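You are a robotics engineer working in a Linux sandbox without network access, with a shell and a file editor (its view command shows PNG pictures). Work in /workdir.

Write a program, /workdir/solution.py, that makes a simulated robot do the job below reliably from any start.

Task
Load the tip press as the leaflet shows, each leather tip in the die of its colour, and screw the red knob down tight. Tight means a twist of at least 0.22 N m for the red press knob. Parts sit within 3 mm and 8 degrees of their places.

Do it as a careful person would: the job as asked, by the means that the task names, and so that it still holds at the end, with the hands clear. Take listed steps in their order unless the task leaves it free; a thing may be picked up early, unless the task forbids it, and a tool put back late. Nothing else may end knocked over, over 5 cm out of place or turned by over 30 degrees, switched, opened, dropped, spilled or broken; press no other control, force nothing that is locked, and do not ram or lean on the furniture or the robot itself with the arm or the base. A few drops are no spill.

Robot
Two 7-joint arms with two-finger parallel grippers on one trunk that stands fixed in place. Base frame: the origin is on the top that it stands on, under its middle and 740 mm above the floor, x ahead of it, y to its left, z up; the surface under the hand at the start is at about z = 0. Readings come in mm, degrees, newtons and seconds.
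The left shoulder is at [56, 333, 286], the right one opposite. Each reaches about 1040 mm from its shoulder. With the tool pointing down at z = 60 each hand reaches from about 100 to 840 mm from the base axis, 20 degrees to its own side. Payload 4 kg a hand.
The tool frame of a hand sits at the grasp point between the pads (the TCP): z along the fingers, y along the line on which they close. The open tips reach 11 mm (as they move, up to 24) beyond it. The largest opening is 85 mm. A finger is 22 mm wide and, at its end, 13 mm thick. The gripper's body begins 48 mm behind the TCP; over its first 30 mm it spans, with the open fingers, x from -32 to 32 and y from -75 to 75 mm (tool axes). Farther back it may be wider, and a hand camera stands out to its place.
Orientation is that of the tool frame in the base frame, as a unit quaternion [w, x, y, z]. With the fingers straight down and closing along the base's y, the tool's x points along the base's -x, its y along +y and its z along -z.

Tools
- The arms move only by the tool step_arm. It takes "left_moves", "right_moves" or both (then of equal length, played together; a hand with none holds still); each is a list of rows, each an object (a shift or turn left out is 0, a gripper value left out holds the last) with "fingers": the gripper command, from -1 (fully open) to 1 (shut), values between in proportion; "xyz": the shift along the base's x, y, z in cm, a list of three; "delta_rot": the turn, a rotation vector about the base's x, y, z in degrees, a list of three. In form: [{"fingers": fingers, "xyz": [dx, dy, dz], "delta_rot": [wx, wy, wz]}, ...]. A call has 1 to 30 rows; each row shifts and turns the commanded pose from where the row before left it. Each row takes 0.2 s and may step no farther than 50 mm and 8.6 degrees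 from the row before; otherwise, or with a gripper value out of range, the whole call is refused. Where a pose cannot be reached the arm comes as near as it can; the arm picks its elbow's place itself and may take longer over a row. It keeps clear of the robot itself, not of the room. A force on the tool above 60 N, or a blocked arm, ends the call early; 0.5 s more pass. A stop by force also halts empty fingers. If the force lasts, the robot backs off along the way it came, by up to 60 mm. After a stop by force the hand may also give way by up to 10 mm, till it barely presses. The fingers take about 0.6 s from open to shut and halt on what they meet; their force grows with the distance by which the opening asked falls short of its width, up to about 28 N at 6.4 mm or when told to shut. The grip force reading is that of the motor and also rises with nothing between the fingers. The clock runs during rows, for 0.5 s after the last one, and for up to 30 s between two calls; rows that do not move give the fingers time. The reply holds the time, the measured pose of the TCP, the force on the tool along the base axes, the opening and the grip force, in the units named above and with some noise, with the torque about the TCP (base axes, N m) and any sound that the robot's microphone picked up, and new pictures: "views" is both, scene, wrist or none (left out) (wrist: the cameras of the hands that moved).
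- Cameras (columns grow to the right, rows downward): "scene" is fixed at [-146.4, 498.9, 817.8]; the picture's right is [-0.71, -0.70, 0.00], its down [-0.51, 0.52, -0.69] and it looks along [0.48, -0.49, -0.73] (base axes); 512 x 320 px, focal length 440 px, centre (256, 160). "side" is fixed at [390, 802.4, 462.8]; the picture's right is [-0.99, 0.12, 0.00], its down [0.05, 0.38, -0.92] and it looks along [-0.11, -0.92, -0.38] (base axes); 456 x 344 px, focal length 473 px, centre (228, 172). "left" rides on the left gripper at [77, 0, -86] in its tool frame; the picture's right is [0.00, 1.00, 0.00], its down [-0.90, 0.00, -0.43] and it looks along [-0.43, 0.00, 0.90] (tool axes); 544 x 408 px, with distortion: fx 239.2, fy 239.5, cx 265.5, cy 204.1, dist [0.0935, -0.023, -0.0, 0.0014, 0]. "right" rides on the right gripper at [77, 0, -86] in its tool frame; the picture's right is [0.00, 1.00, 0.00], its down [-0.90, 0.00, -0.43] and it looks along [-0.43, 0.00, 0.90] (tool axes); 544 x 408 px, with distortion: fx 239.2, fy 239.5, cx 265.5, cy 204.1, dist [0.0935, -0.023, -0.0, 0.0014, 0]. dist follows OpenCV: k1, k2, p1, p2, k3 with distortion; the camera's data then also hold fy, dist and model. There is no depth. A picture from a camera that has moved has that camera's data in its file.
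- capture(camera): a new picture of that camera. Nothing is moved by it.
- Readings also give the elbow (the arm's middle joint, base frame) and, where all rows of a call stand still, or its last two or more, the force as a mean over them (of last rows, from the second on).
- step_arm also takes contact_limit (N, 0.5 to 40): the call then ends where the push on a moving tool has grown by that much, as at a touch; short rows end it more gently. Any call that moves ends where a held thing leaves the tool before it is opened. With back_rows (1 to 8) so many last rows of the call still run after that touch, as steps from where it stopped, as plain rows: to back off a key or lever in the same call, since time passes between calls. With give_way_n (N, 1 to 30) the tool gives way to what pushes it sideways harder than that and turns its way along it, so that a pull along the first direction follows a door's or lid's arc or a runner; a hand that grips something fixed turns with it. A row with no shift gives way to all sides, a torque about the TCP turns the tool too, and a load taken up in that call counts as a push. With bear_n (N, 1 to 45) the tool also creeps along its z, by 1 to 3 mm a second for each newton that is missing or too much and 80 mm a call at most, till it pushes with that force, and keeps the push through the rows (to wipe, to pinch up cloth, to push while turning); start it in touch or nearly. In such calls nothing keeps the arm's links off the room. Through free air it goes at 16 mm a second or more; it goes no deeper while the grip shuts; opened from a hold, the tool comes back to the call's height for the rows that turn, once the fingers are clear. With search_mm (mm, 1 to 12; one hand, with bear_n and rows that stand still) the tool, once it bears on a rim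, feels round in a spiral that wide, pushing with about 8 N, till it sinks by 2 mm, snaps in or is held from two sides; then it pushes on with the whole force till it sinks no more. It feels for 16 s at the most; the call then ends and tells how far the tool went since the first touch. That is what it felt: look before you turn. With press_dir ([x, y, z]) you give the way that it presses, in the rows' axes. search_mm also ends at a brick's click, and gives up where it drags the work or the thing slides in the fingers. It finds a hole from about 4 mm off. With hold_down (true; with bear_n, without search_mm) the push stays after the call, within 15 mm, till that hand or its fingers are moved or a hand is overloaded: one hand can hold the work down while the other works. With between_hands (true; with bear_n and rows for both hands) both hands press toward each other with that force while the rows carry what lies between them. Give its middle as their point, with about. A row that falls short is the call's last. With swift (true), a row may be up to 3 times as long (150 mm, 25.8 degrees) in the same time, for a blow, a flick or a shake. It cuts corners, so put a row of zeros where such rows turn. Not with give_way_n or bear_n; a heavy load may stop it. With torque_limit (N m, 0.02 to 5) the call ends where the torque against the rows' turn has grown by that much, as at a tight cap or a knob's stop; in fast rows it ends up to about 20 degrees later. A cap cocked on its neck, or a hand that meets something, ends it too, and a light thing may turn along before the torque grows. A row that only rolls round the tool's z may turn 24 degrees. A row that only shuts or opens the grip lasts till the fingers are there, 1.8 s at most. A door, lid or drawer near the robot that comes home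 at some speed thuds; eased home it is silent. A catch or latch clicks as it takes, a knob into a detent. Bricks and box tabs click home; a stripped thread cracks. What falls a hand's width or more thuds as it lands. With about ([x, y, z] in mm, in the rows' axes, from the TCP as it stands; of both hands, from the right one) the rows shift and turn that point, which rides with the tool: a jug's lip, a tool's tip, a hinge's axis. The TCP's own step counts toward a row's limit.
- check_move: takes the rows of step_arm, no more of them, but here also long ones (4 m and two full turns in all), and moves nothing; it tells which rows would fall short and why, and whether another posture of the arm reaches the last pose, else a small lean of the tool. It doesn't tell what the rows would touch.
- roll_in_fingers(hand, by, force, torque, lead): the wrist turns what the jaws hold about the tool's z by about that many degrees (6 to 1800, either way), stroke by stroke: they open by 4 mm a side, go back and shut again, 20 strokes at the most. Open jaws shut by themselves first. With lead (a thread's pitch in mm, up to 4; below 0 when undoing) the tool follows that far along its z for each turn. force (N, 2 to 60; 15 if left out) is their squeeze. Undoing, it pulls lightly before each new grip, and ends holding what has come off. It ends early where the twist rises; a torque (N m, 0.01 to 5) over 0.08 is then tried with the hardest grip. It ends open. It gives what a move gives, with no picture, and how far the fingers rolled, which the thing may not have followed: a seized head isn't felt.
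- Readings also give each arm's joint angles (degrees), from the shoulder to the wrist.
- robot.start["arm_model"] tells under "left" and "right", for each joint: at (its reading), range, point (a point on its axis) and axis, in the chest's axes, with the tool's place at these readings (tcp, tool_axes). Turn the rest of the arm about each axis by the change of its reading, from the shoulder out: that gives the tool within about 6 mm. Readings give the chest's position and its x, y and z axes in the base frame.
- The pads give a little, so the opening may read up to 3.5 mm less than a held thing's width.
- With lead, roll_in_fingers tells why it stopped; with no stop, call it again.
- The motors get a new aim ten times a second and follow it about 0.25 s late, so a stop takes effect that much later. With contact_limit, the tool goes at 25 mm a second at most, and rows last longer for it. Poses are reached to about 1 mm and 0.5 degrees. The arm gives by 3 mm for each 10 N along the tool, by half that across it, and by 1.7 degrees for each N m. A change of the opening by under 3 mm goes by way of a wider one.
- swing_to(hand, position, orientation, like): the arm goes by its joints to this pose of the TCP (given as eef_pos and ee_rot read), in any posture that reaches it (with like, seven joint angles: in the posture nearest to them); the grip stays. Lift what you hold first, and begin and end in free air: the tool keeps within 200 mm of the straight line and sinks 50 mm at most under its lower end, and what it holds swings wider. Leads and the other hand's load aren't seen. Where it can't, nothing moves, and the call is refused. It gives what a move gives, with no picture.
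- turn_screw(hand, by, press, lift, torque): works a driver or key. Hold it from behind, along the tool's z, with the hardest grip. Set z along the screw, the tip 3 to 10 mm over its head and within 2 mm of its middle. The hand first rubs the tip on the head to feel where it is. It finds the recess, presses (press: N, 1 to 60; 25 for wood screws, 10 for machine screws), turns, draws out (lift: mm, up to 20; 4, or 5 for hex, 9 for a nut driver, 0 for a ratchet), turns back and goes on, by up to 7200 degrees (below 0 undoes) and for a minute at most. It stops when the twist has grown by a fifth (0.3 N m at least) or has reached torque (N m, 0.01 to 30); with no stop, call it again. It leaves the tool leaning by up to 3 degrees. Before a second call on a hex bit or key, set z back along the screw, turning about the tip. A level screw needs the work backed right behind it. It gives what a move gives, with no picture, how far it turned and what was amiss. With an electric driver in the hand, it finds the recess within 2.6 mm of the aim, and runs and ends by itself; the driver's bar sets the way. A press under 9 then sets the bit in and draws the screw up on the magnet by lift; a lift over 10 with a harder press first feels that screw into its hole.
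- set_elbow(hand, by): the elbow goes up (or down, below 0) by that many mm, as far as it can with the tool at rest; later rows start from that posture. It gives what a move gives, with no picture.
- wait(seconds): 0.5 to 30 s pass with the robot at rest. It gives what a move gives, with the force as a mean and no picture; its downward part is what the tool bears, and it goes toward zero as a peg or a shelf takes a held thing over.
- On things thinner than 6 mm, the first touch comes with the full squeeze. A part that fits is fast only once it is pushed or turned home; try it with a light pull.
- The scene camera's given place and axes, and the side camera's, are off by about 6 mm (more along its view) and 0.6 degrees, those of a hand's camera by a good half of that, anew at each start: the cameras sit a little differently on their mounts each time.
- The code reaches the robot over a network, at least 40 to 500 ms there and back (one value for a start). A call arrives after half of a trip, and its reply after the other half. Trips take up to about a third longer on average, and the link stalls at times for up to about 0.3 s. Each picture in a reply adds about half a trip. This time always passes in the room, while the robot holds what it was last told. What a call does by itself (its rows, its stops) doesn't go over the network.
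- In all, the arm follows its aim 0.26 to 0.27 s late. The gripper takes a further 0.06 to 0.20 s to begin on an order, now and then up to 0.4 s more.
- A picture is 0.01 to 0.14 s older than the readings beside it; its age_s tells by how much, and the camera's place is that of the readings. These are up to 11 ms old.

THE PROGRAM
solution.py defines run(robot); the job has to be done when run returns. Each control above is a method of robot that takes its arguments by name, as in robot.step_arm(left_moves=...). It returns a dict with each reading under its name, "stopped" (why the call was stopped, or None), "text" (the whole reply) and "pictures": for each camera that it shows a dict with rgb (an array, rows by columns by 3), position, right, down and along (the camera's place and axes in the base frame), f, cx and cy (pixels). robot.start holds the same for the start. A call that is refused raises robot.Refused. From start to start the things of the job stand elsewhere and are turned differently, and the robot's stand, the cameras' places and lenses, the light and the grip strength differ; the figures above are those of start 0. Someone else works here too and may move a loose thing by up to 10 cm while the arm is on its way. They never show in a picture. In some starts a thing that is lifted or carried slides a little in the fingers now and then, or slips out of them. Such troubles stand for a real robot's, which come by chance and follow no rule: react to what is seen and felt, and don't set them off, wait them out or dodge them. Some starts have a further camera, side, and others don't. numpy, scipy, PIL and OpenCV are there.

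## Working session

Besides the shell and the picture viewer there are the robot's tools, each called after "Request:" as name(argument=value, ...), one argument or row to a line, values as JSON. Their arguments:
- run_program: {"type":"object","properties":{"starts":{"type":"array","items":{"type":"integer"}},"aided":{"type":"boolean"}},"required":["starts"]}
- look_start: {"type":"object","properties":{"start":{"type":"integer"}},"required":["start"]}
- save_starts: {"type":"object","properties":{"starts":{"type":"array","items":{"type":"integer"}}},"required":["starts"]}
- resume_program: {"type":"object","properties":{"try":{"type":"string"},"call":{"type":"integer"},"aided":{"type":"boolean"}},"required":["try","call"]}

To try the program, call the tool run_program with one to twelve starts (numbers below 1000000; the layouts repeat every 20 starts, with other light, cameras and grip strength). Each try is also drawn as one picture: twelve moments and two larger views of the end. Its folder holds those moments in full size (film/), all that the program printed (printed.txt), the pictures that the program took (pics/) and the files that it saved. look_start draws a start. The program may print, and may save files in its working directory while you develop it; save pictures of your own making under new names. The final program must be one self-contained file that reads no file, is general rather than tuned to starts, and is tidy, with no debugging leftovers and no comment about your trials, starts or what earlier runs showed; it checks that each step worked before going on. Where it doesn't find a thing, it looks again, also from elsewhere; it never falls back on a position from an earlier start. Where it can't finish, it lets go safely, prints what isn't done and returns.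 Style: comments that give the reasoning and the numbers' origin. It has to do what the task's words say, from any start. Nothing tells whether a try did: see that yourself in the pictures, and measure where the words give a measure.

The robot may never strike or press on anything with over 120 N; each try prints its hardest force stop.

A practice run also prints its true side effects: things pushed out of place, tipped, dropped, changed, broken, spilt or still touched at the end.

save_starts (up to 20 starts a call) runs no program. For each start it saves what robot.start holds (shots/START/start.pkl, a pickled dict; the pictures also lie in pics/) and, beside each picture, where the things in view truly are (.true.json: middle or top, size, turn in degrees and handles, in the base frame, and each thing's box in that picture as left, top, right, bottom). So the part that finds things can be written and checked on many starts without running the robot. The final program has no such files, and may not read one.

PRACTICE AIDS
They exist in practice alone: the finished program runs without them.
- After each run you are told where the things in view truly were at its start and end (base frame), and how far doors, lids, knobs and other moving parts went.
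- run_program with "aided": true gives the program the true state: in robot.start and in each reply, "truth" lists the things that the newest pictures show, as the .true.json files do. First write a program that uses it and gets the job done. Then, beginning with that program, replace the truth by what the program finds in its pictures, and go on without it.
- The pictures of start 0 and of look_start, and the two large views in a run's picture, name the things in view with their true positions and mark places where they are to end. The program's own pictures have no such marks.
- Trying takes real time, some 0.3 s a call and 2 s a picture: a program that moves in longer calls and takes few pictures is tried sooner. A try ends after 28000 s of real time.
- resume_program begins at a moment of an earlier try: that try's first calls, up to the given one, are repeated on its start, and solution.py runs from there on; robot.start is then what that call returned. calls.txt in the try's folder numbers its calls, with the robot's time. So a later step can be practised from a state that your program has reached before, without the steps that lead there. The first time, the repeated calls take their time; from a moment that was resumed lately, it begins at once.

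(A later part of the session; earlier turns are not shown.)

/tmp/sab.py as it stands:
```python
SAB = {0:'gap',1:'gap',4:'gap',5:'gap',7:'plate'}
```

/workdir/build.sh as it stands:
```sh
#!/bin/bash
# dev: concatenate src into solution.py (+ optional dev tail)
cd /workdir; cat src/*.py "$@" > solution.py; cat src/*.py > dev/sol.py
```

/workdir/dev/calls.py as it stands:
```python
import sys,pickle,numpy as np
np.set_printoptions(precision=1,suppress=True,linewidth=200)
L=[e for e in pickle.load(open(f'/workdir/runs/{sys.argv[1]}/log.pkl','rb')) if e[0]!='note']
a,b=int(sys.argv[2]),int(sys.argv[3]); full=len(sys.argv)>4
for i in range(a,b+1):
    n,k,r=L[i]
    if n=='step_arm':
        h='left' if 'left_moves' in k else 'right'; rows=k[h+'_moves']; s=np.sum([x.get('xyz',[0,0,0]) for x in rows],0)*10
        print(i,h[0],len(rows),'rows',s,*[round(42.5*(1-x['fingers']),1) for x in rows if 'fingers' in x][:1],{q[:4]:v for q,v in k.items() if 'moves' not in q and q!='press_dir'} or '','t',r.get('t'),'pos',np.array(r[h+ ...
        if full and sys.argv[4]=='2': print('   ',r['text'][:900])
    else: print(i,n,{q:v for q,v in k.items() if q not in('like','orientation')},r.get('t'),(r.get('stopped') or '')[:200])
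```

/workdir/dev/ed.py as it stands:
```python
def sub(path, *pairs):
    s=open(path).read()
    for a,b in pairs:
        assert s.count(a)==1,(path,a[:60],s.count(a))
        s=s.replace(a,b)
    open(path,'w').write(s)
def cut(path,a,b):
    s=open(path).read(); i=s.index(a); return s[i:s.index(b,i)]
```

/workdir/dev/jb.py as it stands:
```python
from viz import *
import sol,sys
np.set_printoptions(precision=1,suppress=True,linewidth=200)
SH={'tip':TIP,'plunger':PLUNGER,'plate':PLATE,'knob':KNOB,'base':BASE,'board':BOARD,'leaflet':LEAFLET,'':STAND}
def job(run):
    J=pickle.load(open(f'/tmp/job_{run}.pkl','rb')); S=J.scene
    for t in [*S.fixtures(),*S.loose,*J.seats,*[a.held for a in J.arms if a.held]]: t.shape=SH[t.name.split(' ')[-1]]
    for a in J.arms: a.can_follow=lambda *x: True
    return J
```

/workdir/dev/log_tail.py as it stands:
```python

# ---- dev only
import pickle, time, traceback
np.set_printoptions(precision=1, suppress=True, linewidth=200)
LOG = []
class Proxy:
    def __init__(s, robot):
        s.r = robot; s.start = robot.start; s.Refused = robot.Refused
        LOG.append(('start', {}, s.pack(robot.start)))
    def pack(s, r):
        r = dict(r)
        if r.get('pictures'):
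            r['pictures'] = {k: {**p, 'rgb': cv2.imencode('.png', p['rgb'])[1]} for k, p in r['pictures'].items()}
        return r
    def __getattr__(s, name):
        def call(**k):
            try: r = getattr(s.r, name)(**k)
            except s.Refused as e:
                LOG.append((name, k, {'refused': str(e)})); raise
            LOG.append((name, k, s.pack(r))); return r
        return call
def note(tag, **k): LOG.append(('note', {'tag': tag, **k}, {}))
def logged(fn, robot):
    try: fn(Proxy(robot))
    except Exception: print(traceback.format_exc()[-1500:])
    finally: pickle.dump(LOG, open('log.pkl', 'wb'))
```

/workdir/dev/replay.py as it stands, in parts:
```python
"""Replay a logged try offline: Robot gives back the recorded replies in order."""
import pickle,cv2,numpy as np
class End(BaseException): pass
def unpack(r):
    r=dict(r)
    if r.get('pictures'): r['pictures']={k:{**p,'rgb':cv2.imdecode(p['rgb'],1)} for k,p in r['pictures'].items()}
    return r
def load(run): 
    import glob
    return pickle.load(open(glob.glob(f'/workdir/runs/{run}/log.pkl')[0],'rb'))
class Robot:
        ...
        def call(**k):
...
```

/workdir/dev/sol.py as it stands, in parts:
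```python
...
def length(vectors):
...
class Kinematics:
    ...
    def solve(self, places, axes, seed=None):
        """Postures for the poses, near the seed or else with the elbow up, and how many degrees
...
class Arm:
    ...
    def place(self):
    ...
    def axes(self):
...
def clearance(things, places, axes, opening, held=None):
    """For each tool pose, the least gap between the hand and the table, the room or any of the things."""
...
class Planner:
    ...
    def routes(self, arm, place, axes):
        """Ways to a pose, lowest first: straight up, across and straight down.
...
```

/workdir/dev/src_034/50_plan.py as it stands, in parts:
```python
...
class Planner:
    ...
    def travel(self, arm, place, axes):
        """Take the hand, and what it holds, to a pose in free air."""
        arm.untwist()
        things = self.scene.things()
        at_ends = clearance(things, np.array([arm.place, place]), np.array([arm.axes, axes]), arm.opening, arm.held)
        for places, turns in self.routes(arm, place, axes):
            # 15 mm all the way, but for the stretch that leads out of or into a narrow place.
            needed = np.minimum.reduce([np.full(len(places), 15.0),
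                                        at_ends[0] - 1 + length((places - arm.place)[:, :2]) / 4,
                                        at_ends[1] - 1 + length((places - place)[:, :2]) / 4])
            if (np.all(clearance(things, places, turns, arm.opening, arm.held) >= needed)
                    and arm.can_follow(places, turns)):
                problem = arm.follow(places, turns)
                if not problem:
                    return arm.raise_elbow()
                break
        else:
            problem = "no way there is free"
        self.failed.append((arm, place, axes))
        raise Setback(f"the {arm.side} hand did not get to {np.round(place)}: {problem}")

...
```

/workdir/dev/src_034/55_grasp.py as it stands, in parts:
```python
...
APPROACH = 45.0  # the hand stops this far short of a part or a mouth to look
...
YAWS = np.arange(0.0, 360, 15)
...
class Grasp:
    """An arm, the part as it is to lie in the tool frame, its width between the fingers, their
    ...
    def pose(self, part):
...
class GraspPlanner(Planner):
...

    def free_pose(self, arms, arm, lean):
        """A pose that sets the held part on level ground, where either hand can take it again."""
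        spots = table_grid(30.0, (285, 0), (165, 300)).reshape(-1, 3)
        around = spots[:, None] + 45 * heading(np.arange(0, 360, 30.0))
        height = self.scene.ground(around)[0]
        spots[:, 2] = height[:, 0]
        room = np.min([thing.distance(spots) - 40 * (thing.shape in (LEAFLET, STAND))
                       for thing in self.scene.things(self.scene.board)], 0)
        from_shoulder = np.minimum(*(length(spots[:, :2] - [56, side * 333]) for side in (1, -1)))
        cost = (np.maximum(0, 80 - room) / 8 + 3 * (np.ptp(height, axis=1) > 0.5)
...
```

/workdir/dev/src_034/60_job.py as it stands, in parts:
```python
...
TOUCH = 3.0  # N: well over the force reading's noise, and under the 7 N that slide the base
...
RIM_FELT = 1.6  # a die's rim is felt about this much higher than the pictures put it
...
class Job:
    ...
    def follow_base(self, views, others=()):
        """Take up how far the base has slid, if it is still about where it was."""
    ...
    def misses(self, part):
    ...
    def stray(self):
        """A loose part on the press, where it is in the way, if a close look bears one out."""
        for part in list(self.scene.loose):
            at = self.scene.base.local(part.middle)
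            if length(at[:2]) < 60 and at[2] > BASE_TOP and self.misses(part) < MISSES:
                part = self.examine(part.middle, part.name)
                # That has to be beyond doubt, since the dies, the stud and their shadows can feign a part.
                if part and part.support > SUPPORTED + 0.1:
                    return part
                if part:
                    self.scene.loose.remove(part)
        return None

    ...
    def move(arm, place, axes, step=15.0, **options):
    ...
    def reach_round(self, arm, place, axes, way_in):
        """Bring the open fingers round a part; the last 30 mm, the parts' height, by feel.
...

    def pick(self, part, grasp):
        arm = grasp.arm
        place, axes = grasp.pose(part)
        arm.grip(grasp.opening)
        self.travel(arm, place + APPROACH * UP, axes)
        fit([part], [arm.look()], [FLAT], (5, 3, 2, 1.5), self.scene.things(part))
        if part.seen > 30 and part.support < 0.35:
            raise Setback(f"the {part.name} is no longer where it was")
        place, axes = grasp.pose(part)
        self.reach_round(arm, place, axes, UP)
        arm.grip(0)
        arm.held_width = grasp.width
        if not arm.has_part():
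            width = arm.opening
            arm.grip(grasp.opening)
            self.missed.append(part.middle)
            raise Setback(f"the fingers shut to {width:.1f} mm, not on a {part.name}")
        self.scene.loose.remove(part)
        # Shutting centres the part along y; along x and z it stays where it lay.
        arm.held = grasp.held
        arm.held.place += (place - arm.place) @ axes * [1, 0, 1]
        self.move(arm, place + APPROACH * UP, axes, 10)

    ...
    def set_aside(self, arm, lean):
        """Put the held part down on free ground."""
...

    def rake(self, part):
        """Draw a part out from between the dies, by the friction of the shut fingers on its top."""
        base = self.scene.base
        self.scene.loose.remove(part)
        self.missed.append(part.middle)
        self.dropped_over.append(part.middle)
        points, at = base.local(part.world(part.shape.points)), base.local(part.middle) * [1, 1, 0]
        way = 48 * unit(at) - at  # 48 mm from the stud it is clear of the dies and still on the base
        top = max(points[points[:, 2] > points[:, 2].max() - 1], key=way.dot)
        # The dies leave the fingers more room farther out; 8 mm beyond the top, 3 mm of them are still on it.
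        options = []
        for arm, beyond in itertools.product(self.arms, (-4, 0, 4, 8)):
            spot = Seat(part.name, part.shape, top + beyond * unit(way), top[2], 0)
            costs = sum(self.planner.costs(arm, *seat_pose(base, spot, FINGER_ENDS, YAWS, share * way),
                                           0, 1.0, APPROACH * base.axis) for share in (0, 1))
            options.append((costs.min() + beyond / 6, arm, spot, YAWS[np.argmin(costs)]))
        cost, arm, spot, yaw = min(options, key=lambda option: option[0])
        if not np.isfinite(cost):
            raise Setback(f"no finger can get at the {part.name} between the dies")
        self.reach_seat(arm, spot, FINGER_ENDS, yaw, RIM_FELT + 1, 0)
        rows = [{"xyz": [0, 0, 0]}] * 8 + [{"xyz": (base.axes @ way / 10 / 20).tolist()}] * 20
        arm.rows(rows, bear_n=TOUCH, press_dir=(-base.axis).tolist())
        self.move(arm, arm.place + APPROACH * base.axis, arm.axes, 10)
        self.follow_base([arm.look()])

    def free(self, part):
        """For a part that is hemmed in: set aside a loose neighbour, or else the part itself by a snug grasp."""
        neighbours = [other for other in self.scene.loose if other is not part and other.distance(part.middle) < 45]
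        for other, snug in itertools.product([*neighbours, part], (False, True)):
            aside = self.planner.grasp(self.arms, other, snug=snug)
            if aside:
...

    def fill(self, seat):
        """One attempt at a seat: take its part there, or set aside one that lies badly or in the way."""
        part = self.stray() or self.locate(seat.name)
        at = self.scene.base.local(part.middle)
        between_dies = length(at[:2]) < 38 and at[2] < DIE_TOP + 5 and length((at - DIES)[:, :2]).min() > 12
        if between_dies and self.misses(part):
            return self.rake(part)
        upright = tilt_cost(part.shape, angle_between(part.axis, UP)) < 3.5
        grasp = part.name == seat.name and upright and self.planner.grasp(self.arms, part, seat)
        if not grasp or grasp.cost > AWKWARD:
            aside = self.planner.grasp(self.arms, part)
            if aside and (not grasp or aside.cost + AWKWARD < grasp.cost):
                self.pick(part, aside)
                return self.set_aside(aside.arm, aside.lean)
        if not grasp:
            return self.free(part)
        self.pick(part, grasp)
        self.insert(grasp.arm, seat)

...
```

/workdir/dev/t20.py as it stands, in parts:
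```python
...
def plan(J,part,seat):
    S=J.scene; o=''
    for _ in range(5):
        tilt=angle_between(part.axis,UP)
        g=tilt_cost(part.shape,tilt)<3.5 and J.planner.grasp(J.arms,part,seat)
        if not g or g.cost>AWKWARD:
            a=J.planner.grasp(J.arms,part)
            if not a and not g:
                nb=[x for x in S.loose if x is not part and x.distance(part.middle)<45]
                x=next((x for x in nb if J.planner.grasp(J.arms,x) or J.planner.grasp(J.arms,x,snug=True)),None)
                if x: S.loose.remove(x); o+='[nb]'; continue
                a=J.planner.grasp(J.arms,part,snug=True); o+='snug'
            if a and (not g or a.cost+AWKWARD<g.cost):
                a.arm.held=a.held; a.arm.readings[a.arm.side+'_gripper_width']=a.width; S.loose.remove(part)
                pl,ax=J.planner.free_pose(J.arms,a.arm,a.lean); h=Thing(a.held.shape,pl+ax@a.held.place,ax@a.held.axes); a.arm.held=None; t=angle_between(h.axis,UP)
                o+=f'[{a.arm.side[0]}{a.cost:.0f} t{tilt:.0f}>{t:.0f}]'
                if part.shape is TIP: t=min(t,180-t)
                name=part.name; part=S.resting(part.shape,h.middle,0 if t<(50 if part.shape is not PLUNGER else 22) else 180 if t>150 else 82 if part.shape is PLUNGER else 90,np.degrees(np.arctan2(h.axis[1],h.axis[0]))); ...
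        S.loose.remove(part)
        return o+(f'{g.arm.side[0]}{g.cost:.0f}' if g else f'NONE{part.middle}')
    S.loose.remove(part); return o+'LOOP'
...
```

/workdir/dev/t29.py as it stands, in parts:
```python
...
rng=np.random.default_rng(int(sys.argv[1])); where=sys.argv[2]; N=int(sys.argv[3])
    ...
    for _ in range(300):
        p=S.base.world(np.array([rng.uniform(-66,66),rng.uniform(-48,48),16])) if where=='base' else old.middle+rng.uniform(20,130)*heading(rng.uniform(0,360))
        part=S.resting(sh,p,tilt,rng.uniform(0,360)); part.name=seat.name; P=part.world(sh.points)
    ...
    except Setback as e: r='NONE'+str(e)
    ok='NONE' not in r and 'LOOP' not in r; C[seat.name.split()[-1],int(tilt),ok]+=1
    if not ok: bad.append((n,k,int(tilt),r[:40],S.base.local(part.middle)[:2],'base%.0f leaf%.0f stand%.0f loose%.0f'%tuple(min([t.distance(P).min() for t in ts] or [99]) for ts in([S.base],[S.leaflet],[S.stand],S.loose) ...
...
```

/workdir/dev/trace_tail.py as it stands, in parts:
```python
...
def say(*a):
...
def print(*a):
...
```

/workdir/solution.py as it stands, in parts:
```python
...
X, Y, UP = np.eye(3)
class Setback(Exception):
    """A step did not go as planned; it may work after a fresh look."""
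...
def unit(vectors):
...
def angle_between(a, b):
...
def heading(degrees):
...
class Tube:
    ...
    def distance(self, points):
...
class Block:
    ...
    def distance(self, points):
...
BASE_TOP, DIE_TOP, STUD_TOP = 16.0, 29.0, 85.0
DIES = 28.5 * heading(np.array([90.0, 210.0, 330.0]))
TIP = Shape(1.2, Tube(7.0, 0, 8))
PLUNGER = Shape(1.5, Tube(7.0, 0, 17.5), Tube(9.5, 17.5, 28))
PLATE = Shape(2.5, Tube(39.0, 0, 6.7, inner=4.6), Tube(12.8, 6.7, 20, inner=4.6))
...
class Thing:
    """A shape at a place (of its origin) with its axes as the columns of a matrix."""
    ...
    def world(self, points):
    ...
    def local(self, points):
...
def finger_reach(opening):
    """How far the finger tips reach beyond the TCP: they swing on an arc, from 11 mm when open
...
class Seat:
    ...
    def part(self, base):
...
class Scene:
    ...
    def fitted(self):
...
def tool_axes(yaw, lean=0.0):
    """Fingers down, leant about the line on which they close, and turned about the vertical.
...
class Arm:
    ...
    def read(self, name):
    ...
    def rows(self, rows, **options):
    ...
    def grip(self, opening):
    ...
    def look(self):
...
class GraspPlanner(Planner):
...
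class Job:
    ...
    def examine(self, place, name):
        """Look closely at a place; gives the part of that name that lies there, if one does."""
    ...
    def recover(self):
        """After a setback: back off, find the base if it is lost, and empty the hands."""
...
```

```bash
cd /workdir/dev; python3 calls.py 034_start227 248 262 | cut -c1-170; python3 calls.py 034_start239 180 186 | cut -c1-170; (python3 rp.py 034_start227 "no way there" > o1.txt 2>&1 & python3 rp.py 034_start239 "no way there" > o2.txt 2>&1; wait); tail -n2 o1.txt o2.txt; python3 - <<'E'
import replay
for run,ix in(('034_start227',range(252,260)),):
    L=[e for e in replay.load(run) if e[0]!='note']
    for i in ix:
        if L[i][0]=='check_move': print(i,str(L[i][2].get('text',L[i][2]))[:420].replace('\n',' | '))
E
```

```text
248 r 4 rows [-0.4  0.8 -3.2] {'cont': 4.0} t 509.9 pos [-19.7 135.9  29.3] F [-0.4  0.2  0.2] w 32.4 J [100  68 -19  59  28  93   9] 
249 r 1 rows [0 0 0] 0.0  t 511.2 pos [-19.7 136.   29.3] F [0.4 0.1 0. ] w 18.6 J [100  68 -19  59  28  93   9] 
250 r 6 rows [-0.1  0.2 44.6]  t 513.2 pos [-20.3 137.2  73.5] F [0.2 0.1 0.1] w 18.6 J [100  64 -20  58  27  98  10] 
251 capture {'camera': 'right'} None 
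252 check_move {'right_moves': [{'xyz': [0.0, 0.0, 0.0], 'delta_rot': [0.0, 0.0, 0.0]}, {'xyz': [0.0, 0.0, 3.9125], 'delta_rot': [0.0, 0.0, 0.0]}, {'xyz': [0.0, 0.0, 3.91
253 check_move {'right_moves': [{'xyz': [0.0, 0.0, 0.0], 'delta_rot': [0.0, 0.0, 0.0]}, {'xyz': [0.0, 0.0, 3.775], 'delta_rot': [0.0, 0.0, 0.0]}, {'xyz': [0.0, 0.0, 3.775
254 check_move {'right_moves': [{'xyz': [1.5416768640322986, -1.274061398405712, 0.0], 'delta_rot': [0.0, 0.0, 0.0]}, {'xyz': [3.0833537280645977, -2.5481227968114224, 0.
255 check_move {'right_moves': [{'xyz': [1.5416768640322986, -1.274061398405712, 0.0], 'delta_rot': [0.0, 0.0, 0.0]}, {'xyz': [3.0833537280645977, -2.5481227968114224, 0.
256 check_move {'right_moves': [{'xyz': [0.0, 0.0, 0.0], 'delta_rot': [0.0, 0.0, 0.0]}, {'xyz': [0.0, 0.0, 3.9125], 'delta_rot': [0.0, 0.0, 0.0]}, {'xyz': [0.0, 0.0, 3.91
257 check_move {'right_moves': [{'xyz': [0.0, 0.0, 0.0], 'delta_rot': [0.0, 0.0, 0.0]}, {'xyz': [0.0, 0.0, 3.775], 'delta_rot': [0.0, 0.0, 0.0]}, {'xyz': [0.0, 0.0, 3.775
258 check_move {'right_moves': [{'xyz': [1.5416768640322986, -1.274061398405712, 0.0], 'delta_rot': [0.0, 0.0, 0.0]}, {'xyz': [3.0833537280645977, -2.5481227968114224, 0.
259 check_move {'right_moves': [{'xyz': [1.5416768640322986, -1.274061398405712, 0.0], 'delta_rot': [0.0, 0.0, 0.0]}, {'xyz': [3.0833537280645977, -2.5481227968114224, 0.
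260 r 5 rows [ 0.  0. 30.] {'cont': 15} t 521.2 pos [-21.1 136.3 103.1] F [-0.5  0.5 -0.5] w 18.6 J [100  62 -20  58  27 100  11] 
261 r 1 rows [0 0 0] 0.0  t 522.1 pos [-20.9 136.2 102.8] F [-0.3  0.2 -0.7] w 18.6 J [100  62 -20  58  27 100  11] 
262 capture {'camera': 'right'} None 
180 r 4 rows [-0.2 -0.4 -3.3] {'cont': 4.0} t 423.0 pos [108.2  13.3  30.1] F [ 0.5 -0.1  0. ] w 27.5 J [ 60  45  -3 110 -26  49 -26] 
181 r 1 rows [0 0 0] 0.0  t 424.1 pos [108.2  13.3  30.1] F [ 0.7 -0.1  0.7] w 13.7 J [ 60  45  -3 110 -26  49 -26] 
182 r 6 rows [-0.4 -0.4 44.8]  t 426.0 pos [108.4  12.4  74.8] F [0.6 0.3 0.1] w 13.7 J [ 60  40  -3 109 -25  55 -29] 
183 r 5 rows [ 0.  0. 30.] {'cont': 15} t 430.4 pos [106.9  12.3 105.8] F [ 0.6 -0.1  0.2] w 13.7 J [ 61  36  -3 108 -24  59 -32] 
184 r 1 rows [0 0 0] 0.0  t 431.3 pos [106.8  12.2 105.6] F [-1.   0.3 -0.5] w 13.7 J [ 61  36  -3 108 -24  59 -32] 
185 capture {'camera': 'right'} None 
186 check_move {'right_moves': [{'xyz': [0.0, 0.0, 0.0], 'delta_rot': [0.0, 0.0, 0.0]}, {'xyz': [0.0, 0.0, 1.4400000000000006], 'delta_rot': [0.0, 0.0, 0.0]}, {'xyz': [1.
==> o1.txt <==
Setback: the right hand did not get to [ 393. -317.   80.]: no way there is free.
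call 260

==> o2.txt <==
Setback: the right hand did not get to [246.  20. 112.]: no way there is free.
call 183
252 right hand would fall short: row 8, 9, 10, 11, 12, 13, 14, 15, 16, 17, 18, 19, 20, 21, 22 (row 8: the arm would meet the other arm; short by 18.0 mm and 2.0 degrees; another posture of the arm reaches the last pose)
253 right hand would fall short: row 6, 7, 8, 9, 10, 11, 12, 13, 14, 15, 16 (row 6: the arm would meet the robot's body; short by 28.0 mm and 0.0 degrees; another posture of the arm reaches the last pose)
254 right hand would fall short: row 9, 10, 11, 12, 13, 14, 15, 16, 17, 18, 19 (row 9: the arm would meet the other arm; short by 33.0 mm and 5.0 degrees; another posture of the arm reaches the last pose)
255 right hand would fall short: row 10, 11 (row 10: the arm would meet the other arm; short by 29.0 mm and 4.0 degrees; another posture of the arm reaches the last pose)
256 right hand would fall short: row 8, 9, 10, 11, 12, 13, 14, 15, 16 (row 8: the arm would meet the other arm; short by 13.0 mm and 2.0 degrees; another posture of the arm reaches the last pose)
257 right hand would fall short: row 6, 7, 8 (row 6: the arm would meet the robot's body; short by 28.0 mm and 0.0 degrees; another posture of the arm reaches the last pose)
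258 right hand would fall short: row 9, 10, 11, 12, 13, 14, 15, 16 (row 9: the arm would meet the other arm; short by 31.0 mm and 6.0 degrees; another posture of the arm reaches the last pose)
259 right hand would fall short: row 10 (row 10: the arm would meet the other arm; short by 20.0 mm and 3.0 degrees; another posture of the arm reaches the last pose)
```

```bash
cd /workdir/dev; python3 - <<'E'
from jb import *
J=job('034_start239'); S=J.scene; arm=J.arms[1]; _,place,axes=J.planner.failed[-1]
things=S.things(); at=clearance(things,np.array([arm.place,place]),np.array([arm.axes,axes]),arm.opening,arm.held); print(at, arm.kinematics.solve(place[None],axes[None]))
for P,T in J.planner.routes(arm,place,axes):
    need=np.minimum.reduce([np.full(len(P),15.),at[0]-1+length((P-arm.place)[:,:2])/4,at[1]-1+length((P-place)[:,:2])/4])
    g=clearance(things,P,T,arm.opening,arm.held)-need; i=g.argmin()
    print(len(P),i,P[i],round(g[i],1),min((float(clearance([t],P[i:i+1],T[i:i+1],arm.opening,arm.held)[0]),t.name) for t in things),clearance([],P[i:i+1],T[i:i+1],arm.opening,arm.held))
E
```

```text
[20.2  7.8] (array([[74.8, 43.3,  2. , 89.1, 14.5, 74.4, 24.5]]), array([42.6]))
21 10 [176.    2.7  82.4] -10.1 (4.853674827134296, 'base') [30.]
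23 2 [108.4  12.4 104.9] -5.7 (9.319534301757812, '') [30.]
27 2 [108.4  12.4 112.9] -5.7 (9.319534301757812, '') [30.]
33 2 [108.4  12.4 113.6] -5.7 (9.319534301757812, '') [30.]
41 2 [108.4  12.4 112.3] -5.7 (9.319534301757812, '') [30.]
27 4 [ 97.6 -43.4  88. ] -11.7 (3.2779411767870923, '') [30.]
29 5 [100.8 -26.2 123.1] -13.7 (1.2544718530746815, '') [30.]
33 2 [108.4  12.4 112.9] -5.7 (9.319534301757812, '') [30.]
39 2 [108.4  12.4 113.6] -5.7 (9.319534301757812, '') [30.]
46 2 [108.4  12.4 112.3] -5.7 (9.319534301757812, '') [30.]
23 8 [187.6 113.9  29.3] -21.6 (-6.621135274716118, 'plunger') [-1.7]
25 11 [201.6 120.4  65.9] -16.1 (-1.1088753989166165, 'plunger') [30.]
29 2 [108.4  12.4 112.9] -5.7 (9.319534301757812, '') [30.]
34 2 [108.4  12.4 113.6] -5.7 (9.319534301757812, '') [30.]
42 2 [108.4  12.4 112.3] -5.7 (9.319534301757812, '') [30.]
23 17 [238.   11.8 105.8] -10.2 (-0.5975542261726563, 'base') [30.]
25 2 [156.9 -23.   74.8] -9.1 (5.942764791065478, 'base') [30.]
29 2 [156.9 -23.   74.8] -9.1 (5.942764791065478, 'base') [30.]
35 2 [156.9 -23.   74.8] -9.1 (5.942764791065478, 'base') [30.]
43 2 [156.9 -23.   74.8] -9.1 (5.942764791065478, 'base') [30.]
29 4 [149.5 -38.7  79.6] -10.0 (5.046641598012824, 'base') [30.]
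31 2 [156.9 -23.   74.8] -9.1 (5.942764791065478, 'base') [30.]
35 2 [156.9 -23.   74.8] -9.1 (5.942764791065478, 'base') [30.]
40 2 [156.9 -23.   74.8] -9.1 (5.942764791065478, 'base') [30.]
48 2 [156.9 -23.   74.8] -9.1 (5.942764791065478, 'base') [30.]
25 8 [211.3  54.3  44.1] -22.8 (-7.817035863385012, 'base') [13.4]
26 2 [156.9 -23.   74.8] -9.1 (5.942764791065478, 'base') [30.]
30 2 [156.9 -23.   74.8] -9.1 (5.942764791065478, 'base') [30.]
36 2 [156.9 -23.   74.8] -9.1 (5.942764791065478, 'base') [30.]
44 2 [156.9 -23.   74.8] -9.1 (5.942764791065478, 'base') [30.]
24 21 [259.6 -17.6 112.5] -13.2 (1.8278936594491233, 'base') [30.]
26 23 [259.6 -17.6 112.5] -13.2 (1.8278936594491233, 'base') [30.]
30 27 [259.6 -17.6 112.5] -13.2 (1.8278936594491233, 'base') [30.]
36 33 [259.6 -17.6 112.5] -13.2 (1.8278936594491233, 'base') [30.]
44 41 [259.6 -17.6 112.5] -13.2 (1.8278936594491233, 'base') [30.]
31 28 [259.6 -17.6 112.5] -13.2 (1.8278936594491233, 'base') [30.]
33 30 [259.6 -17.6 112.5] -13.2 (1.8278936594491233, 'base') [30.]
37 34 [259.6 -17.6 112.5] -13.2 (1.8278936594491233, 'base') [30.]
43 40 [259.6 -17.6 112.5] -13.2 (1.8278936594491233, 'base') [30.]
50 47 [259.6 -17.6 112.5] -13.2 (1.8278936594491233, 'base') [30.]
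27 12 [255.4  70.8  39.3] -21.1 (-6.075060948947815, 'base') [8.3]
29 19 [274.  -13.9 104.4] -17.4 (-2.3719047739358947, 'base') [30.]
32 29 [259.6 -17.6 112.5] -13.2 (1.8278936594491233, 'base') [30.]
38 35 [259.6 -17.6 112.5] -13.2 (1.8278936594491233, 'base') [30.]
46 43 [259.6 -17.6 112.5] -13.2 (1.8278936594491233, 'base') [30.]
26 23 [259.6 -17.6 112.5] -13.2 (1.8278936594491233, 'base') [30.]
28 25 [259.6 -17.6 112.5] -13.2 (1.8278936594491233, 'base') [30.]
32 29 [259.6 -17.6 112.5] -13.2 (1.8278936594491233, 'base') [30.]
38 35 [259.6 -17.6 112.5] -13.2 (1.8278936594491233, 'base') [30.]
46 43 [259.6 -17.6 112.5] -13.2 (1.8278936594491233, 'base') [30.]
33 30 [259.6 -17.6 112.5] -13.2 (1.8278936594491233, 'base') [30.]
35 32 [259.6 -17.6 112.5] -13.2 (1.8278936594491233, 'base') [30.]
39 36 [259.6 -17.6 112.5] -13.2 (1.8278936594491233, 'base') [30.]
44 41 [259.6 -17.6 112.5] -13.2 (1.8278936594491233, 'base') [30.]
52 49 [259.6 -17.6 112.5] -13.2 (1.8278936594491233, 'base') [30.]
28 8 [222.   42.7  41.6] -23.0 (-7.99182630153496, 'base') [10.8]
30 20 [280.4 -11.5 102.2] -18.0 (-2.996369579309617, 'base') [30.]
34 31 [259.6 -17.6 112.5] -13.2 (1.8278936594491233, 'base') [30.]
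39 36 [259.6 -17.6 112.5] -13.2 (1.8278936594491233, 'base') [30.]
47 44 [259.6 -17.6 112.5] -13.2 (1.8278936594491233, 'base') [30.]
```

```bash
cd /workdir; PYTHONPATH=$PYTHONPATH:dev python3 - <<'E'
from ed import *
sub('src/50_plan.py',("""        for places, turns in self.routes(arm, place, axes):
            # 15 mm all the way, but for the stretch that leads out of or into a narrow place.
            needed = np.minimum.reduce([np.full(len(places), 15.0),
""","""        ways = ((gap, *route) for gap in (15.0, 8.0) for route in self.routes(arm, place, axes))
        for gap, places, turns in ways:
            # That gap all the way, but for the stretch that leads out of or into a narrow place.
            needed = np.minimum.reduce([np.full(len(places), gap),
"""))
E
echo "SAB = {1:'gap',4:'top',5:'gap',7:'plate'}" > /tmp/sab.py; ./build.sh dev/log_tail.py dev/trace_tail.py /tmp/sab.py dev/sab_tail.py; python3 -c "import ast;ast.parse(open('solution.py').read())"
```

```text
(no output)
```

Request:
run_program(
  starts=[241,243,249,253],
  aided=true,
)

```text
start 241: the program ran to its end; ended at 2054 s after 841 calls; force stops 0; side effects: none; picture: runs/035_start241/film.png
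truly, at the start (base frame, mm): tip press base middle [260.0, -54.0, 52.0], turned 57.0 degrees; blue leather tip middle [135.0, 166.0, 4.0], turned -154.0 degrees; brass plunger middle [397.0, -2.0, 23.0], turned 118.0 degrees; brown leather tip middle [315.0, 59.0, 13.0], turned 14.0 degrees; brass plunger middle [432.0, -147.0, 14.0], turned 178.0 degrees; black leather tip middle [431.0, -71.0, 4.0], turned -135.0 degrees; brass plunger middle [410.0, 209.0, 14.0], turned -124.0 degrees; pressure plate middle [421.0, -306.0, 10.0], turned 42.0 degrees; red press knob middle [237.0, -256.0, 20.0], turned -143.0 degrees; tip press leaflet middle [568.0, 43.0, 133.0], turned -88.0 degrees; tip press board middle [318.0, -60.0, 5.0], turned -90.0 degrees
truly, at the end (base frame, mm): tip press base middle [260.0, -55.0, 52.0], turned 57.0 degrees; blue leather tip middle [258.0, -83.0, 29.0], turned 123.0 degrees; brass plunger middle [237.0, -40.0, 47.0], turned 100.0 degrees; brown leather tip middle [236.0, -39.0, 29.0], turned -126.0 degrees; brass plunger middle [259.0, -83.0, 47.0], turned -82.0 degrees; black leather tip middle [284.0, -41.0, 29.0], turned 74.0 degrees; brass plunger middle [285.0, -41.0, 47.0], turned 135.0 degrees; pressure plate middle [260.0, -55.0, 71.0], turned 85.0 degrees; red press knob middle [260.0, -55.0, 91.0], turned -120.0 degrees
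SABOTAGE blue tip gap over blue tip [ -1.1 -19.6  36. ]
Setback: sabotage.
Setback: no hand can grip the blue tip at [277. -65.  28.].
raked blue tip [ -0.7 -20.2  20.1]
SABOTAGE plunger top over plunger [-22.5  -8.1 100.2]
Setback: sabotage.
set aside plunger [ 329.9 -210.6   22.7] lean -45.0 tilt 15
SABOTAGE plunger gap over plunger [  2.4 -14.7  74.6]
Setback: sabotage.
SABOTAGE knob plate over knob [23.  14.1 98. ]
Setback: sabotage.
Done: the press is loaded and its knob is tight.

start 243: the program ran to its end; ended at 2374 s after 1005 calls; force stops 0; side effects: none; picture: runs/035_start243/film.png
truly, at the start (base frame, mm): tip press base middle [263.0, -10.0, 52.0], turned -90.0 degrees; blue leather tip middle [300.0, 224.0, 4.0], turned 133.0 degrees; brass plunger middle [351.0, -69.0, 23.0], turned 119.0 degrees; brown leather tip middle [204.0, -245.0, 4.0], turned 125.0 degrees; brass plunger middle [127.0, 70.0, 14.0], turned 174.0 degrees; black leather tip middle [300.0, 99.0, 13.0], turned 47.0 degrees; brass plunger middle [397.0, 194.0, 14.0], turned 175.0 degrees; pressure plate middle [103.0, -61.0, 10.0], turned -3.0 degrees; red press knob middle [180.0, 123.0, 20.0], turned 55.0 degrees; tip press leaflet middle [520.0, -58.0, 133.0], turned -82.0 degrees; tip press board middle [268.0, -10.0, 5.0], turned -90.0 degrees
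truly, at the end (base frame, mm): tip press base middle [262.0, -10.0, 52.0], turned -90.0 degrees; brass plunger middle [291.0, -10.0, 47.0], turned 90.0 degrees; brass plunger middle [248.0, -34.0, 47.0], turned 124.0 degrees; brass plunger middle [248.0, 15.0, 47.0], turned -164.0 degrees; pressure plate middle [261.0, -10.0, 71.0], turned -19.0 degrees; red press knob middle [262.0, -10.0, 91.0], turned -95.0 degrees
SABOTAGE blue tip gap over blue tip [-12.9   7.7  33.1]
Setback: sabotage.
Setback: no hand can grip the blue tip at [270.   2.  28.].
raked blue tip [-13.1   8.3  20. ]
SABOTAGE plunger top over plunger [-19.7 -34.8  99.6]
Setback: sabotage.
SABOTAGE plunger gap over plunger [-11.4  10.4  74.3]
Setback: sabotage.
Setback: no hand can grip the plunger at [273.   1.  38.].
Setback: no finger can get at the plunger between the dies.
raked plunger [-12.1  10.2  30.1]
Setback: no hand can grip the plunger at [278.   6.  33.].
raked plunger [-17.   13.9  25.2]
set aside plunger [329.7 239.4  12.3] lean -45.0 tilt 0
SABOTAGE knob plate over knob [18.6  3.5 97.2]
Setback: sabotage.
set aside knob [ 330.7 -270.6   10.4] lean 15.0 tilt 1
Done: the press is loaded and its knob is tight.

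start 249: the program ran to its end; ended at 2075 s after 879 calls; force stops 0; side effects: none; picture: runs/035_start249/film.png
truly, at the start (base frame, mm): tip press base middle [311.0, -41.0, 52.0], turned -90.0 degrees; blue leather tip middle [276.0, 67.0, 13.0], turned 38.0 degrees; brass plunger middle [407.0, 155.0, 23.0], turned -19.0 degrees; brown leather tip middle [334.0, 215.0, 4.0], turned -116.0 degrees; brass plunger middle [443.0, 108.0, 14.0], turned 59.0 degrees; black leather tip middle [394.0, -125.0, 13.0], turned 177.0 degrees; brass plunger middle [436.0, -66.0, 14.0], turned -109.0 degrees; pressure plate middle [320.0, -191.0, 19.0], turned -170.0 degrees; red press knob middle [133.0, 20.0, 11.0], turned -3.0 degrees; tip press leaflet middle [590.0, 28.0, 133.0], turned -94.0 degrees; tip press board middle [316.0, -41.0, 5.0], turned -90.0 degrees
truly, at the end (base frame, mm): tip press base middle [310.0, -41.0, 52.0], turned -91.0 degrees; blue leather tip middle [296.0, -17.0, 29.0], turned -177.0 degrees; brass plunger middle [338.0, -42.0, 47.0], turned 26.0 degrees; brown leather tip middle [338.0, -42.0, 29.0], turned -122.0 degrees; brass plunger middle [296.0, -17.0, 47.0], turned 73.0 degrees; black leather tip middle [296.0, -65.0, 29.0], turned 52.0 degrees; brass plunger middle [296.0, -66.0, 47.0], turned -13.0 degrees; pressure plate middle [309.0, -41.0, 71.0], turned -167.0 degrees; red press knob middle [310.0, -41.0, 91.0], turned -136.0 degrees
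SABOTAGE blue tip gap over blue tip [ -0.2 -17.6  34.3]
Setback: sabotage.
Setback: no hand can grip the blue tip at [297. -41.  28.].
raked blue tip [  0.9 -14.8  20.1]
SABOTAGE plunger top over plunger [ 16.1 -11.8 100.5]
Setback: sabotage.
set aside plunger [359.9 209.7  24. ] lean 45.0 tilt 0
set aside plunger [360.3 210.2  13.4] lean 45.0 tilt 0
SABOTAGE plunger gap over plunger [  2.4 -14.7  74.3]
Setback: sabotage.
Setback: the plunger is no longer where it was.
SABOTAGE knob plate over knob [16.1  8.6 96.6]
Setback: sabotage.
set aside knob [ 419.9 -299.8   19.7] lean 45.0 tilt 90
set aside knob [ 420.4 -299.6    9.2] lean 45.0 tilt 1
Done: the press is loaded and its knob is tight.

start 253: the program ran to its end; ended at 2587 s after 1033 calls; force stops 0; side effects: none; picture: runs/035_start253/film.png
truly, at the start (base frame, mm): tip press base middle [364.0, 1.0, 52.0], turned 170.0 degrees; blue leather tip middle [336.0, 235.0, 4.0], turned 86.0 degrees; brass plunger middle [146.0, 51.0, 14.0], turned 13.0 degrees; brown leather tip middle [162.0, 209.0, 4.0], turned 81.0 degrees; brass plunger middle [251.0, 270.0, 14.0], turned 131.0 degrees; black leather tip middle [213.0, 75.0, 4.0], turned 155.0 degrees; brass plunger middle [263.0, -71.0, 23.0], turned 148.0 degrees; pressure plate middle [140.0, -78.0, 10.0], turned -123.0 degrees; red press knob middle [115.0, -186.0, 11.0], turned 149.0 degrees; tip press leaflet middle [599.0, 50.0, 133.0], turned -91.0 degrees; tip press board middle [335.0, -15.0, 5.0], turned -86.0 degrees
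truly, at the end (base frame, mm): tip press base middle [364.0, 1.0, 52.0], turned 170.0 degrees; blue leather tip middle [391.0, 11.0, 29.0], turned -111.0 degrees; brass plunger middle [360.0, -27.0, 47.0], turned -109.0 degrees; brass plunger middle [486.0, -85.0, 9.0], turned 47.0 degrees; black leather tip middle [343.0, 19.0, 29.0], turned 143.0 degrees; brass plunger middle [391.0, 10.0, 47.0], turned -177.0 degrees; pressure plate middle [140.0, -78.0, 10.0], turned -123.0 degrees; red press knob middle [115.0, -186.0, 11.0], turned 149.0 degrees
Setback: the left hand did not get to [368.  19. 111.]: stopped in row 13 (left hand): the held thing left the tool; the commanded pose is now the measured one.
set aside blue tip [ 328.7 -149.4   15.6] lean 45.0 tilt 45
SABOTAGE plunger top over plunger [-39.   -2.3  98.7]
Setback: sabotage.
Setback: no hand can grip the plunger at [486. -84.   9.].
Setback: no hand can grip the plunger at [485. -85.   9.].
Setback: no hand can grip the plunger at [485. -85.   9.].
Setback: no plunger can be found that a hand could take.
Setback: no hand can grip the plunger at [485. -85.   9.].
Setback: no hand can grip the plunger at [485. -85.   9.].
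Setback: no hand can grip the plunger at [485. -85.   9.].
Setback: no plunger can be found that a hand could take.
Setback: no hand can grip the plunger at [485. -85.   9.].
Not done: plunger, plate, knob still to be put in, and the knob is not tight.
```

```bash
cd /workdir; PYTHONPATH=$PYTHONPATH:dev python3 - <<'E'
from ed import *
sub('src/55_grasp.py',("""    def free_pose(self, arms, arm, lean):
""",'''    def ways_out(self, part):
        """The shifts along the ground that take a hemmed-in part into the open, the best first."""
        base, things = self.scene.base, self.scene.things(part)
        at = base.local(part.middle) * [1, 1, 0]
        if length(at) < 38 and not any(thing.shape is PLATE for thing in self.scene.fitted()):
            # The dies guide it outward, unless it sits on one; at 48 mm it is clear and still on the base.
            return [base.axes @ (48 * unit(at) - at)] if length(at - DIES).min() > 12 else []
        ways = np.vstack([far * heading(YAWS[::2]) for far in (25, 45)])
        swept = part.world(part.shape.points[::5]) + 3 * UP + np.multiply.outer([0.5, 1], ways)[:, :, None]
        ways = ways[np.min([thing.distance(swept).min((0, 2)) for thing in things], 0) > 0]
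        room = np.min([thing.distance(part.middle + ways + 25 * UP) for thing in things
                       if thing is not self.scene.board], 0)
        return ways[np.argsort(-room)[:4]]

    def rake(self, arms, part, way):
        """The best way to hold the shut fingers just over a part's top so as to draw it that way."""
        points = part.world(part.shape.points)
        top = max(points[points[:, 2] > points[:, 2].max() - 1.5], key=way.dot) + (RIM_FELT + 1) * UP
        best, least = None, np.inf
        # Leaning fingers touch with one edge. Upright ones may stand farther out, where there is more
        # room: 8 mm beyond the top, 3 mm of them are still on it.
        for arm, (lean, beyond) in itertools.product(arms, [(0, -4), (0, 0), (0, 4), (0, 8), (25, -4), (-25, -4),
                                                            (45, -4), (-45, -4)]):
            axes = tool_axes(YAWS, lean + 0 * YAWS)
            places = top + beyond * unit(way) - axes @ [-11 * np.sign(lean), 0, finger_reach(0)]
            costs = (sum(self.costs(arm, places + share * way, axes, 0, 1.0, APPROACH * UP) for share in (0, 1))
                     + beyond / 6 + abs(lean) / 10)
            i = np.argmin(costs)
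            if costs[i] < least:
                held = Thing(part.shape, (part.place - places[i]) @ axes[i], axes[i].T @ part.axes)
                best, least = Grasp(arm, held, 0, 0, lean), costs[i]
        return best

    def free_pose(self, arms, arm, lean):
'''))
p='src/60_job.py'
sub(p,("""    def pick(self, part, grasp):
        arm = grasp.arm
""",'''    def reach_part(self, part, grasp):
        """Bring the fingers to a loose part, with a last look from just above it."""
        arm = grasp.arm
'''),
("""        place, axes = grasp.pose(part)
        self.reach_round(arm, place, axes, UP)
        arm.grip(0)
""","""        self.reach_round(arm, *grasp.pose(part), UP)

    def pick(self, part, grasp):
        self.reach_part(part, grasp)
        arm, (place, axes) = grasp.arm, grasp.pose(part)
        arm.grip(0)
"""),
(cut(p,"    def rake(self, part):","    def fill(self, seat):"),
'''    def rake(self, part):
        """Draw a part into the open, by the friction of the shut fingers on its top."""
        self.missed.append(part.middle)
        for way in self.planner.ways_out(part):
            grasp = self.planner.rake(self.arms, part, way)
            if grasp:
                break
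        else:
            raise Setback(f"no hand can get at the {part.name} at {np.round(part.middle)}")
        self.reach_part(part, grasp)
        self.scene.loose.remove(part)
        self.dropped_over.append(part.middle + way / 2)
        arm = grasp.arm
        arm.rows([{"xyz": [0, 0, 0]}] * 8 + [{"xyz": (way / 10 / 20).tolist()}] * 20,
                 bear_n=TOUCH, press_dir=[0, 0, -1])
        self.move(arm, arm.place + APPROACH * UP, arm.axes, 10)
        if self.scene.base.distance(part.middle) < 15:  # the base may have slid along
            self.follow_base([arm.look()])

    def free(self, part):
        """For a part that is hemmed in: set aside a neighbour or, by a snug grasp, the part; else rake it."""
        neighbours = [other for other in self.scene.loose if other is not part and other.distance(part.middle) < 45]
        for other, snug in itertools.product([*neighbours, part], (False, True)):
            aside = not self.misses(other) and self.planner.grasp(self.arms, other, snug=snug)
            if aside:
                self.pick(other, aside)
                return self.set_aside(aside.arm, aside.lean)
        self.rake(part)

'''),
("""        at = self.scene.base.local(part.middle)
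        between_dies = length(at[:2]) < 38 and at[2] < DIE_TOP + 5 and length((at - DIES)[:, :2]).min() > 12
        if between_dies and self.misses(part):
            return self.rake(part)
""",""))
sub('dev/t20.py',("""                a=J.planner.grasp(J.arms,part,snug=True); o+='snug'
""","""                a=J.planner.grasp(J.arms,part,snug=True); o+='snug'
                if not a:
                    w=next(((w,r) for w in J.planner.ways_out(part) for r in[J.planner.rake(J.arms,part,w)] if r),None)
                    if w: o+=f'[rake{w[0][:2]} {w[1].lean}]'; part.place+=0.8*w[0]; continue
"""))
sub('dev/t29.py',("""if where=='base' else old.middle+""","""if where=='base' else S.leaflet.world(np.array([0,rng.uniform(-200,200),0]))-rng.uniform(7,30)*X if where=='leaf' else rng.uniform(58,85)*heading(rng.uniform(-100,100)) if where=='trunk' else old.middle+"""),
("C[seat.name.split()[-1],int(tilt),ok]+=1","C[seat.name.split()[-1],int(tilt),ok,'rake' in r]+=1"))
E
./build.sh; cp dev/good_034.py solution.py; cd dev; (timeout 500 python3 t29.py 1 leaf 70 > o1.txt 2>&1 & timeout 500 python3 t29.py 2 trunk 60 > o2.txt 2>&1; wait); cut -c1-900 o1.txt o2.txt
```

```text
[(('knob', 0, True, False), 6), (('knob', 180, True, False), 2), (('plunger', 0, True, False), 7), (('plunger', 82, True, False), 9), (('plunger', 82, True, True), 3), (('plunger', 180, True, False), 8), (('tip', 0, True, False), 18), (('tip', 0, True, True), 3), (('tip', 90, True, False), 5), (('tip', 90, True, True), 2)]
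[(('knob', 0, True, False), 7), (('knob', 180, True, False), 5), (('plunger', 0, True, False), 1), (('plunger', 82, False, False), 3), (('plunger', 82, True, False), 9), (('plunger', 82, True, True), 1), (('plunger', 180, True, False), 3), (('tip', 0, False, False), 7), (('tip', 0, True, False), 11), (('tip', 90, False, False), 1), (('tip', 90, True, False), 2), (('tip', 90, True, True), 2)]
18 1 0 snugNONE[ 33. -53.   4.] [-177. -280.] base245 leaf434 stand4 loose142
2 4 82 snugNONE[ 21. -58.   9.] [ 38. 254.] base185 leaf464 stand-1 loose93
13 5 82 snugNONE[72. 16.  9.] [291.  38.] base204 leaf412 stand9 loose61
4 1 0 snugNONE[-1. 66.  4.] [214. 258.] base244 leaf438 stand8 loose174
1 5 82 snugNONE[ 14. -58.   9.] [-137.  204.] base151 leaf445 stand-1 loose263
8 1 0 snugNONE[ 54. -31.   4.] [-125. -107.] base71 leaf368 stand5 loose219
14 1 0 snugNONE[  8. -63.   4.] [106. 274.] base218 leaf386 stand5 loose65
11 0 0 snugNONE[ 38. -49.   4.] [-286.  -53.] base209 leaf409 stand4 loose106
8 0 90 snugNONE[ 48. -44.   7.] [-122. -120.] base80 leaf375 stand6 loose196
16 2 0 snugNONE[61. 26.  4.] [-68. 127.] base68 leaf425 stand8 loose49
17 1 0 snugNONE[  6. -58.   4.] [  47. -307.] base248 leaf467 stand0 loose117
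```

```bash
cd /workdir; cat > dev/rake_tail.py <<'E'

# ---- dev: try the rake on parts where they lie
_fill3 = Job.fill
_tested = []
_prake = GraspPlanner.rake
def fill3(J, seat):
    if not _tested:
        _tested.append(1); S = J.scene
        lying = [p for p in S.loose if 45 < angle_between(p.axis, UP) < 135]
        todo = [(p.middle, p.name, 0) for p in lying] + [(p.middle, p.name, l) for p, l in zip([p for p in S.loose if p.shape is TIP and p not in lying], (0, 45, 25))]
        todo += [(p.middle, p.name, 0) for p in S.loose if p.shape is PLUNGER and p not in lying][:1]
        for place, name, lean in todo:
            try:
                part = J.examine(place, name)
                if not part: continue
                costs = J.planner.costs
                J.planner.costs = lambda arm, pl, ax, op, *a: costs(arm, pl, ax, op, *a) + (op == 0) * (np.abs(angle_between(ax[:, :, 2], -UP) - lean) > 5) * 50
                ways = J.planner.ways_out(part); before = part.middle; tilt = angle_between(part.axis, UP)
                try: J.rake(part)
                finally: del J.planner.costs
                way = 2 * (J.dropped_over[-1] - part.middle); J.examine(J.dropped_over.pop(), None)
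                near = min([p for p in S.loose if p.name == name], key=lambda p: length(p.middle - before - way / 2))
                say('RAKE', name, 'at', before, 'tilt', round(tilt), 'lean', lean, 'way', way, 'moved', near.middle - before, 'tilt', round(angle_between(near.axis, UP)))
            except Setback as e: say('RAKE setback', name, e); J.recover()
    return _fill3(J, seat)
Job.fill = fill3
E
echo "SAB = {0:'gap'}" > /tmp/sab.py; ./build.sh dev/log_tail.py dev/trace_tail.py /tmp/sab.py dev/sab_tail.py dev/rake_tail.py; python3 -c "import ast;ast.parse(open('solution.py').read())"
```

```text
(no output)
```

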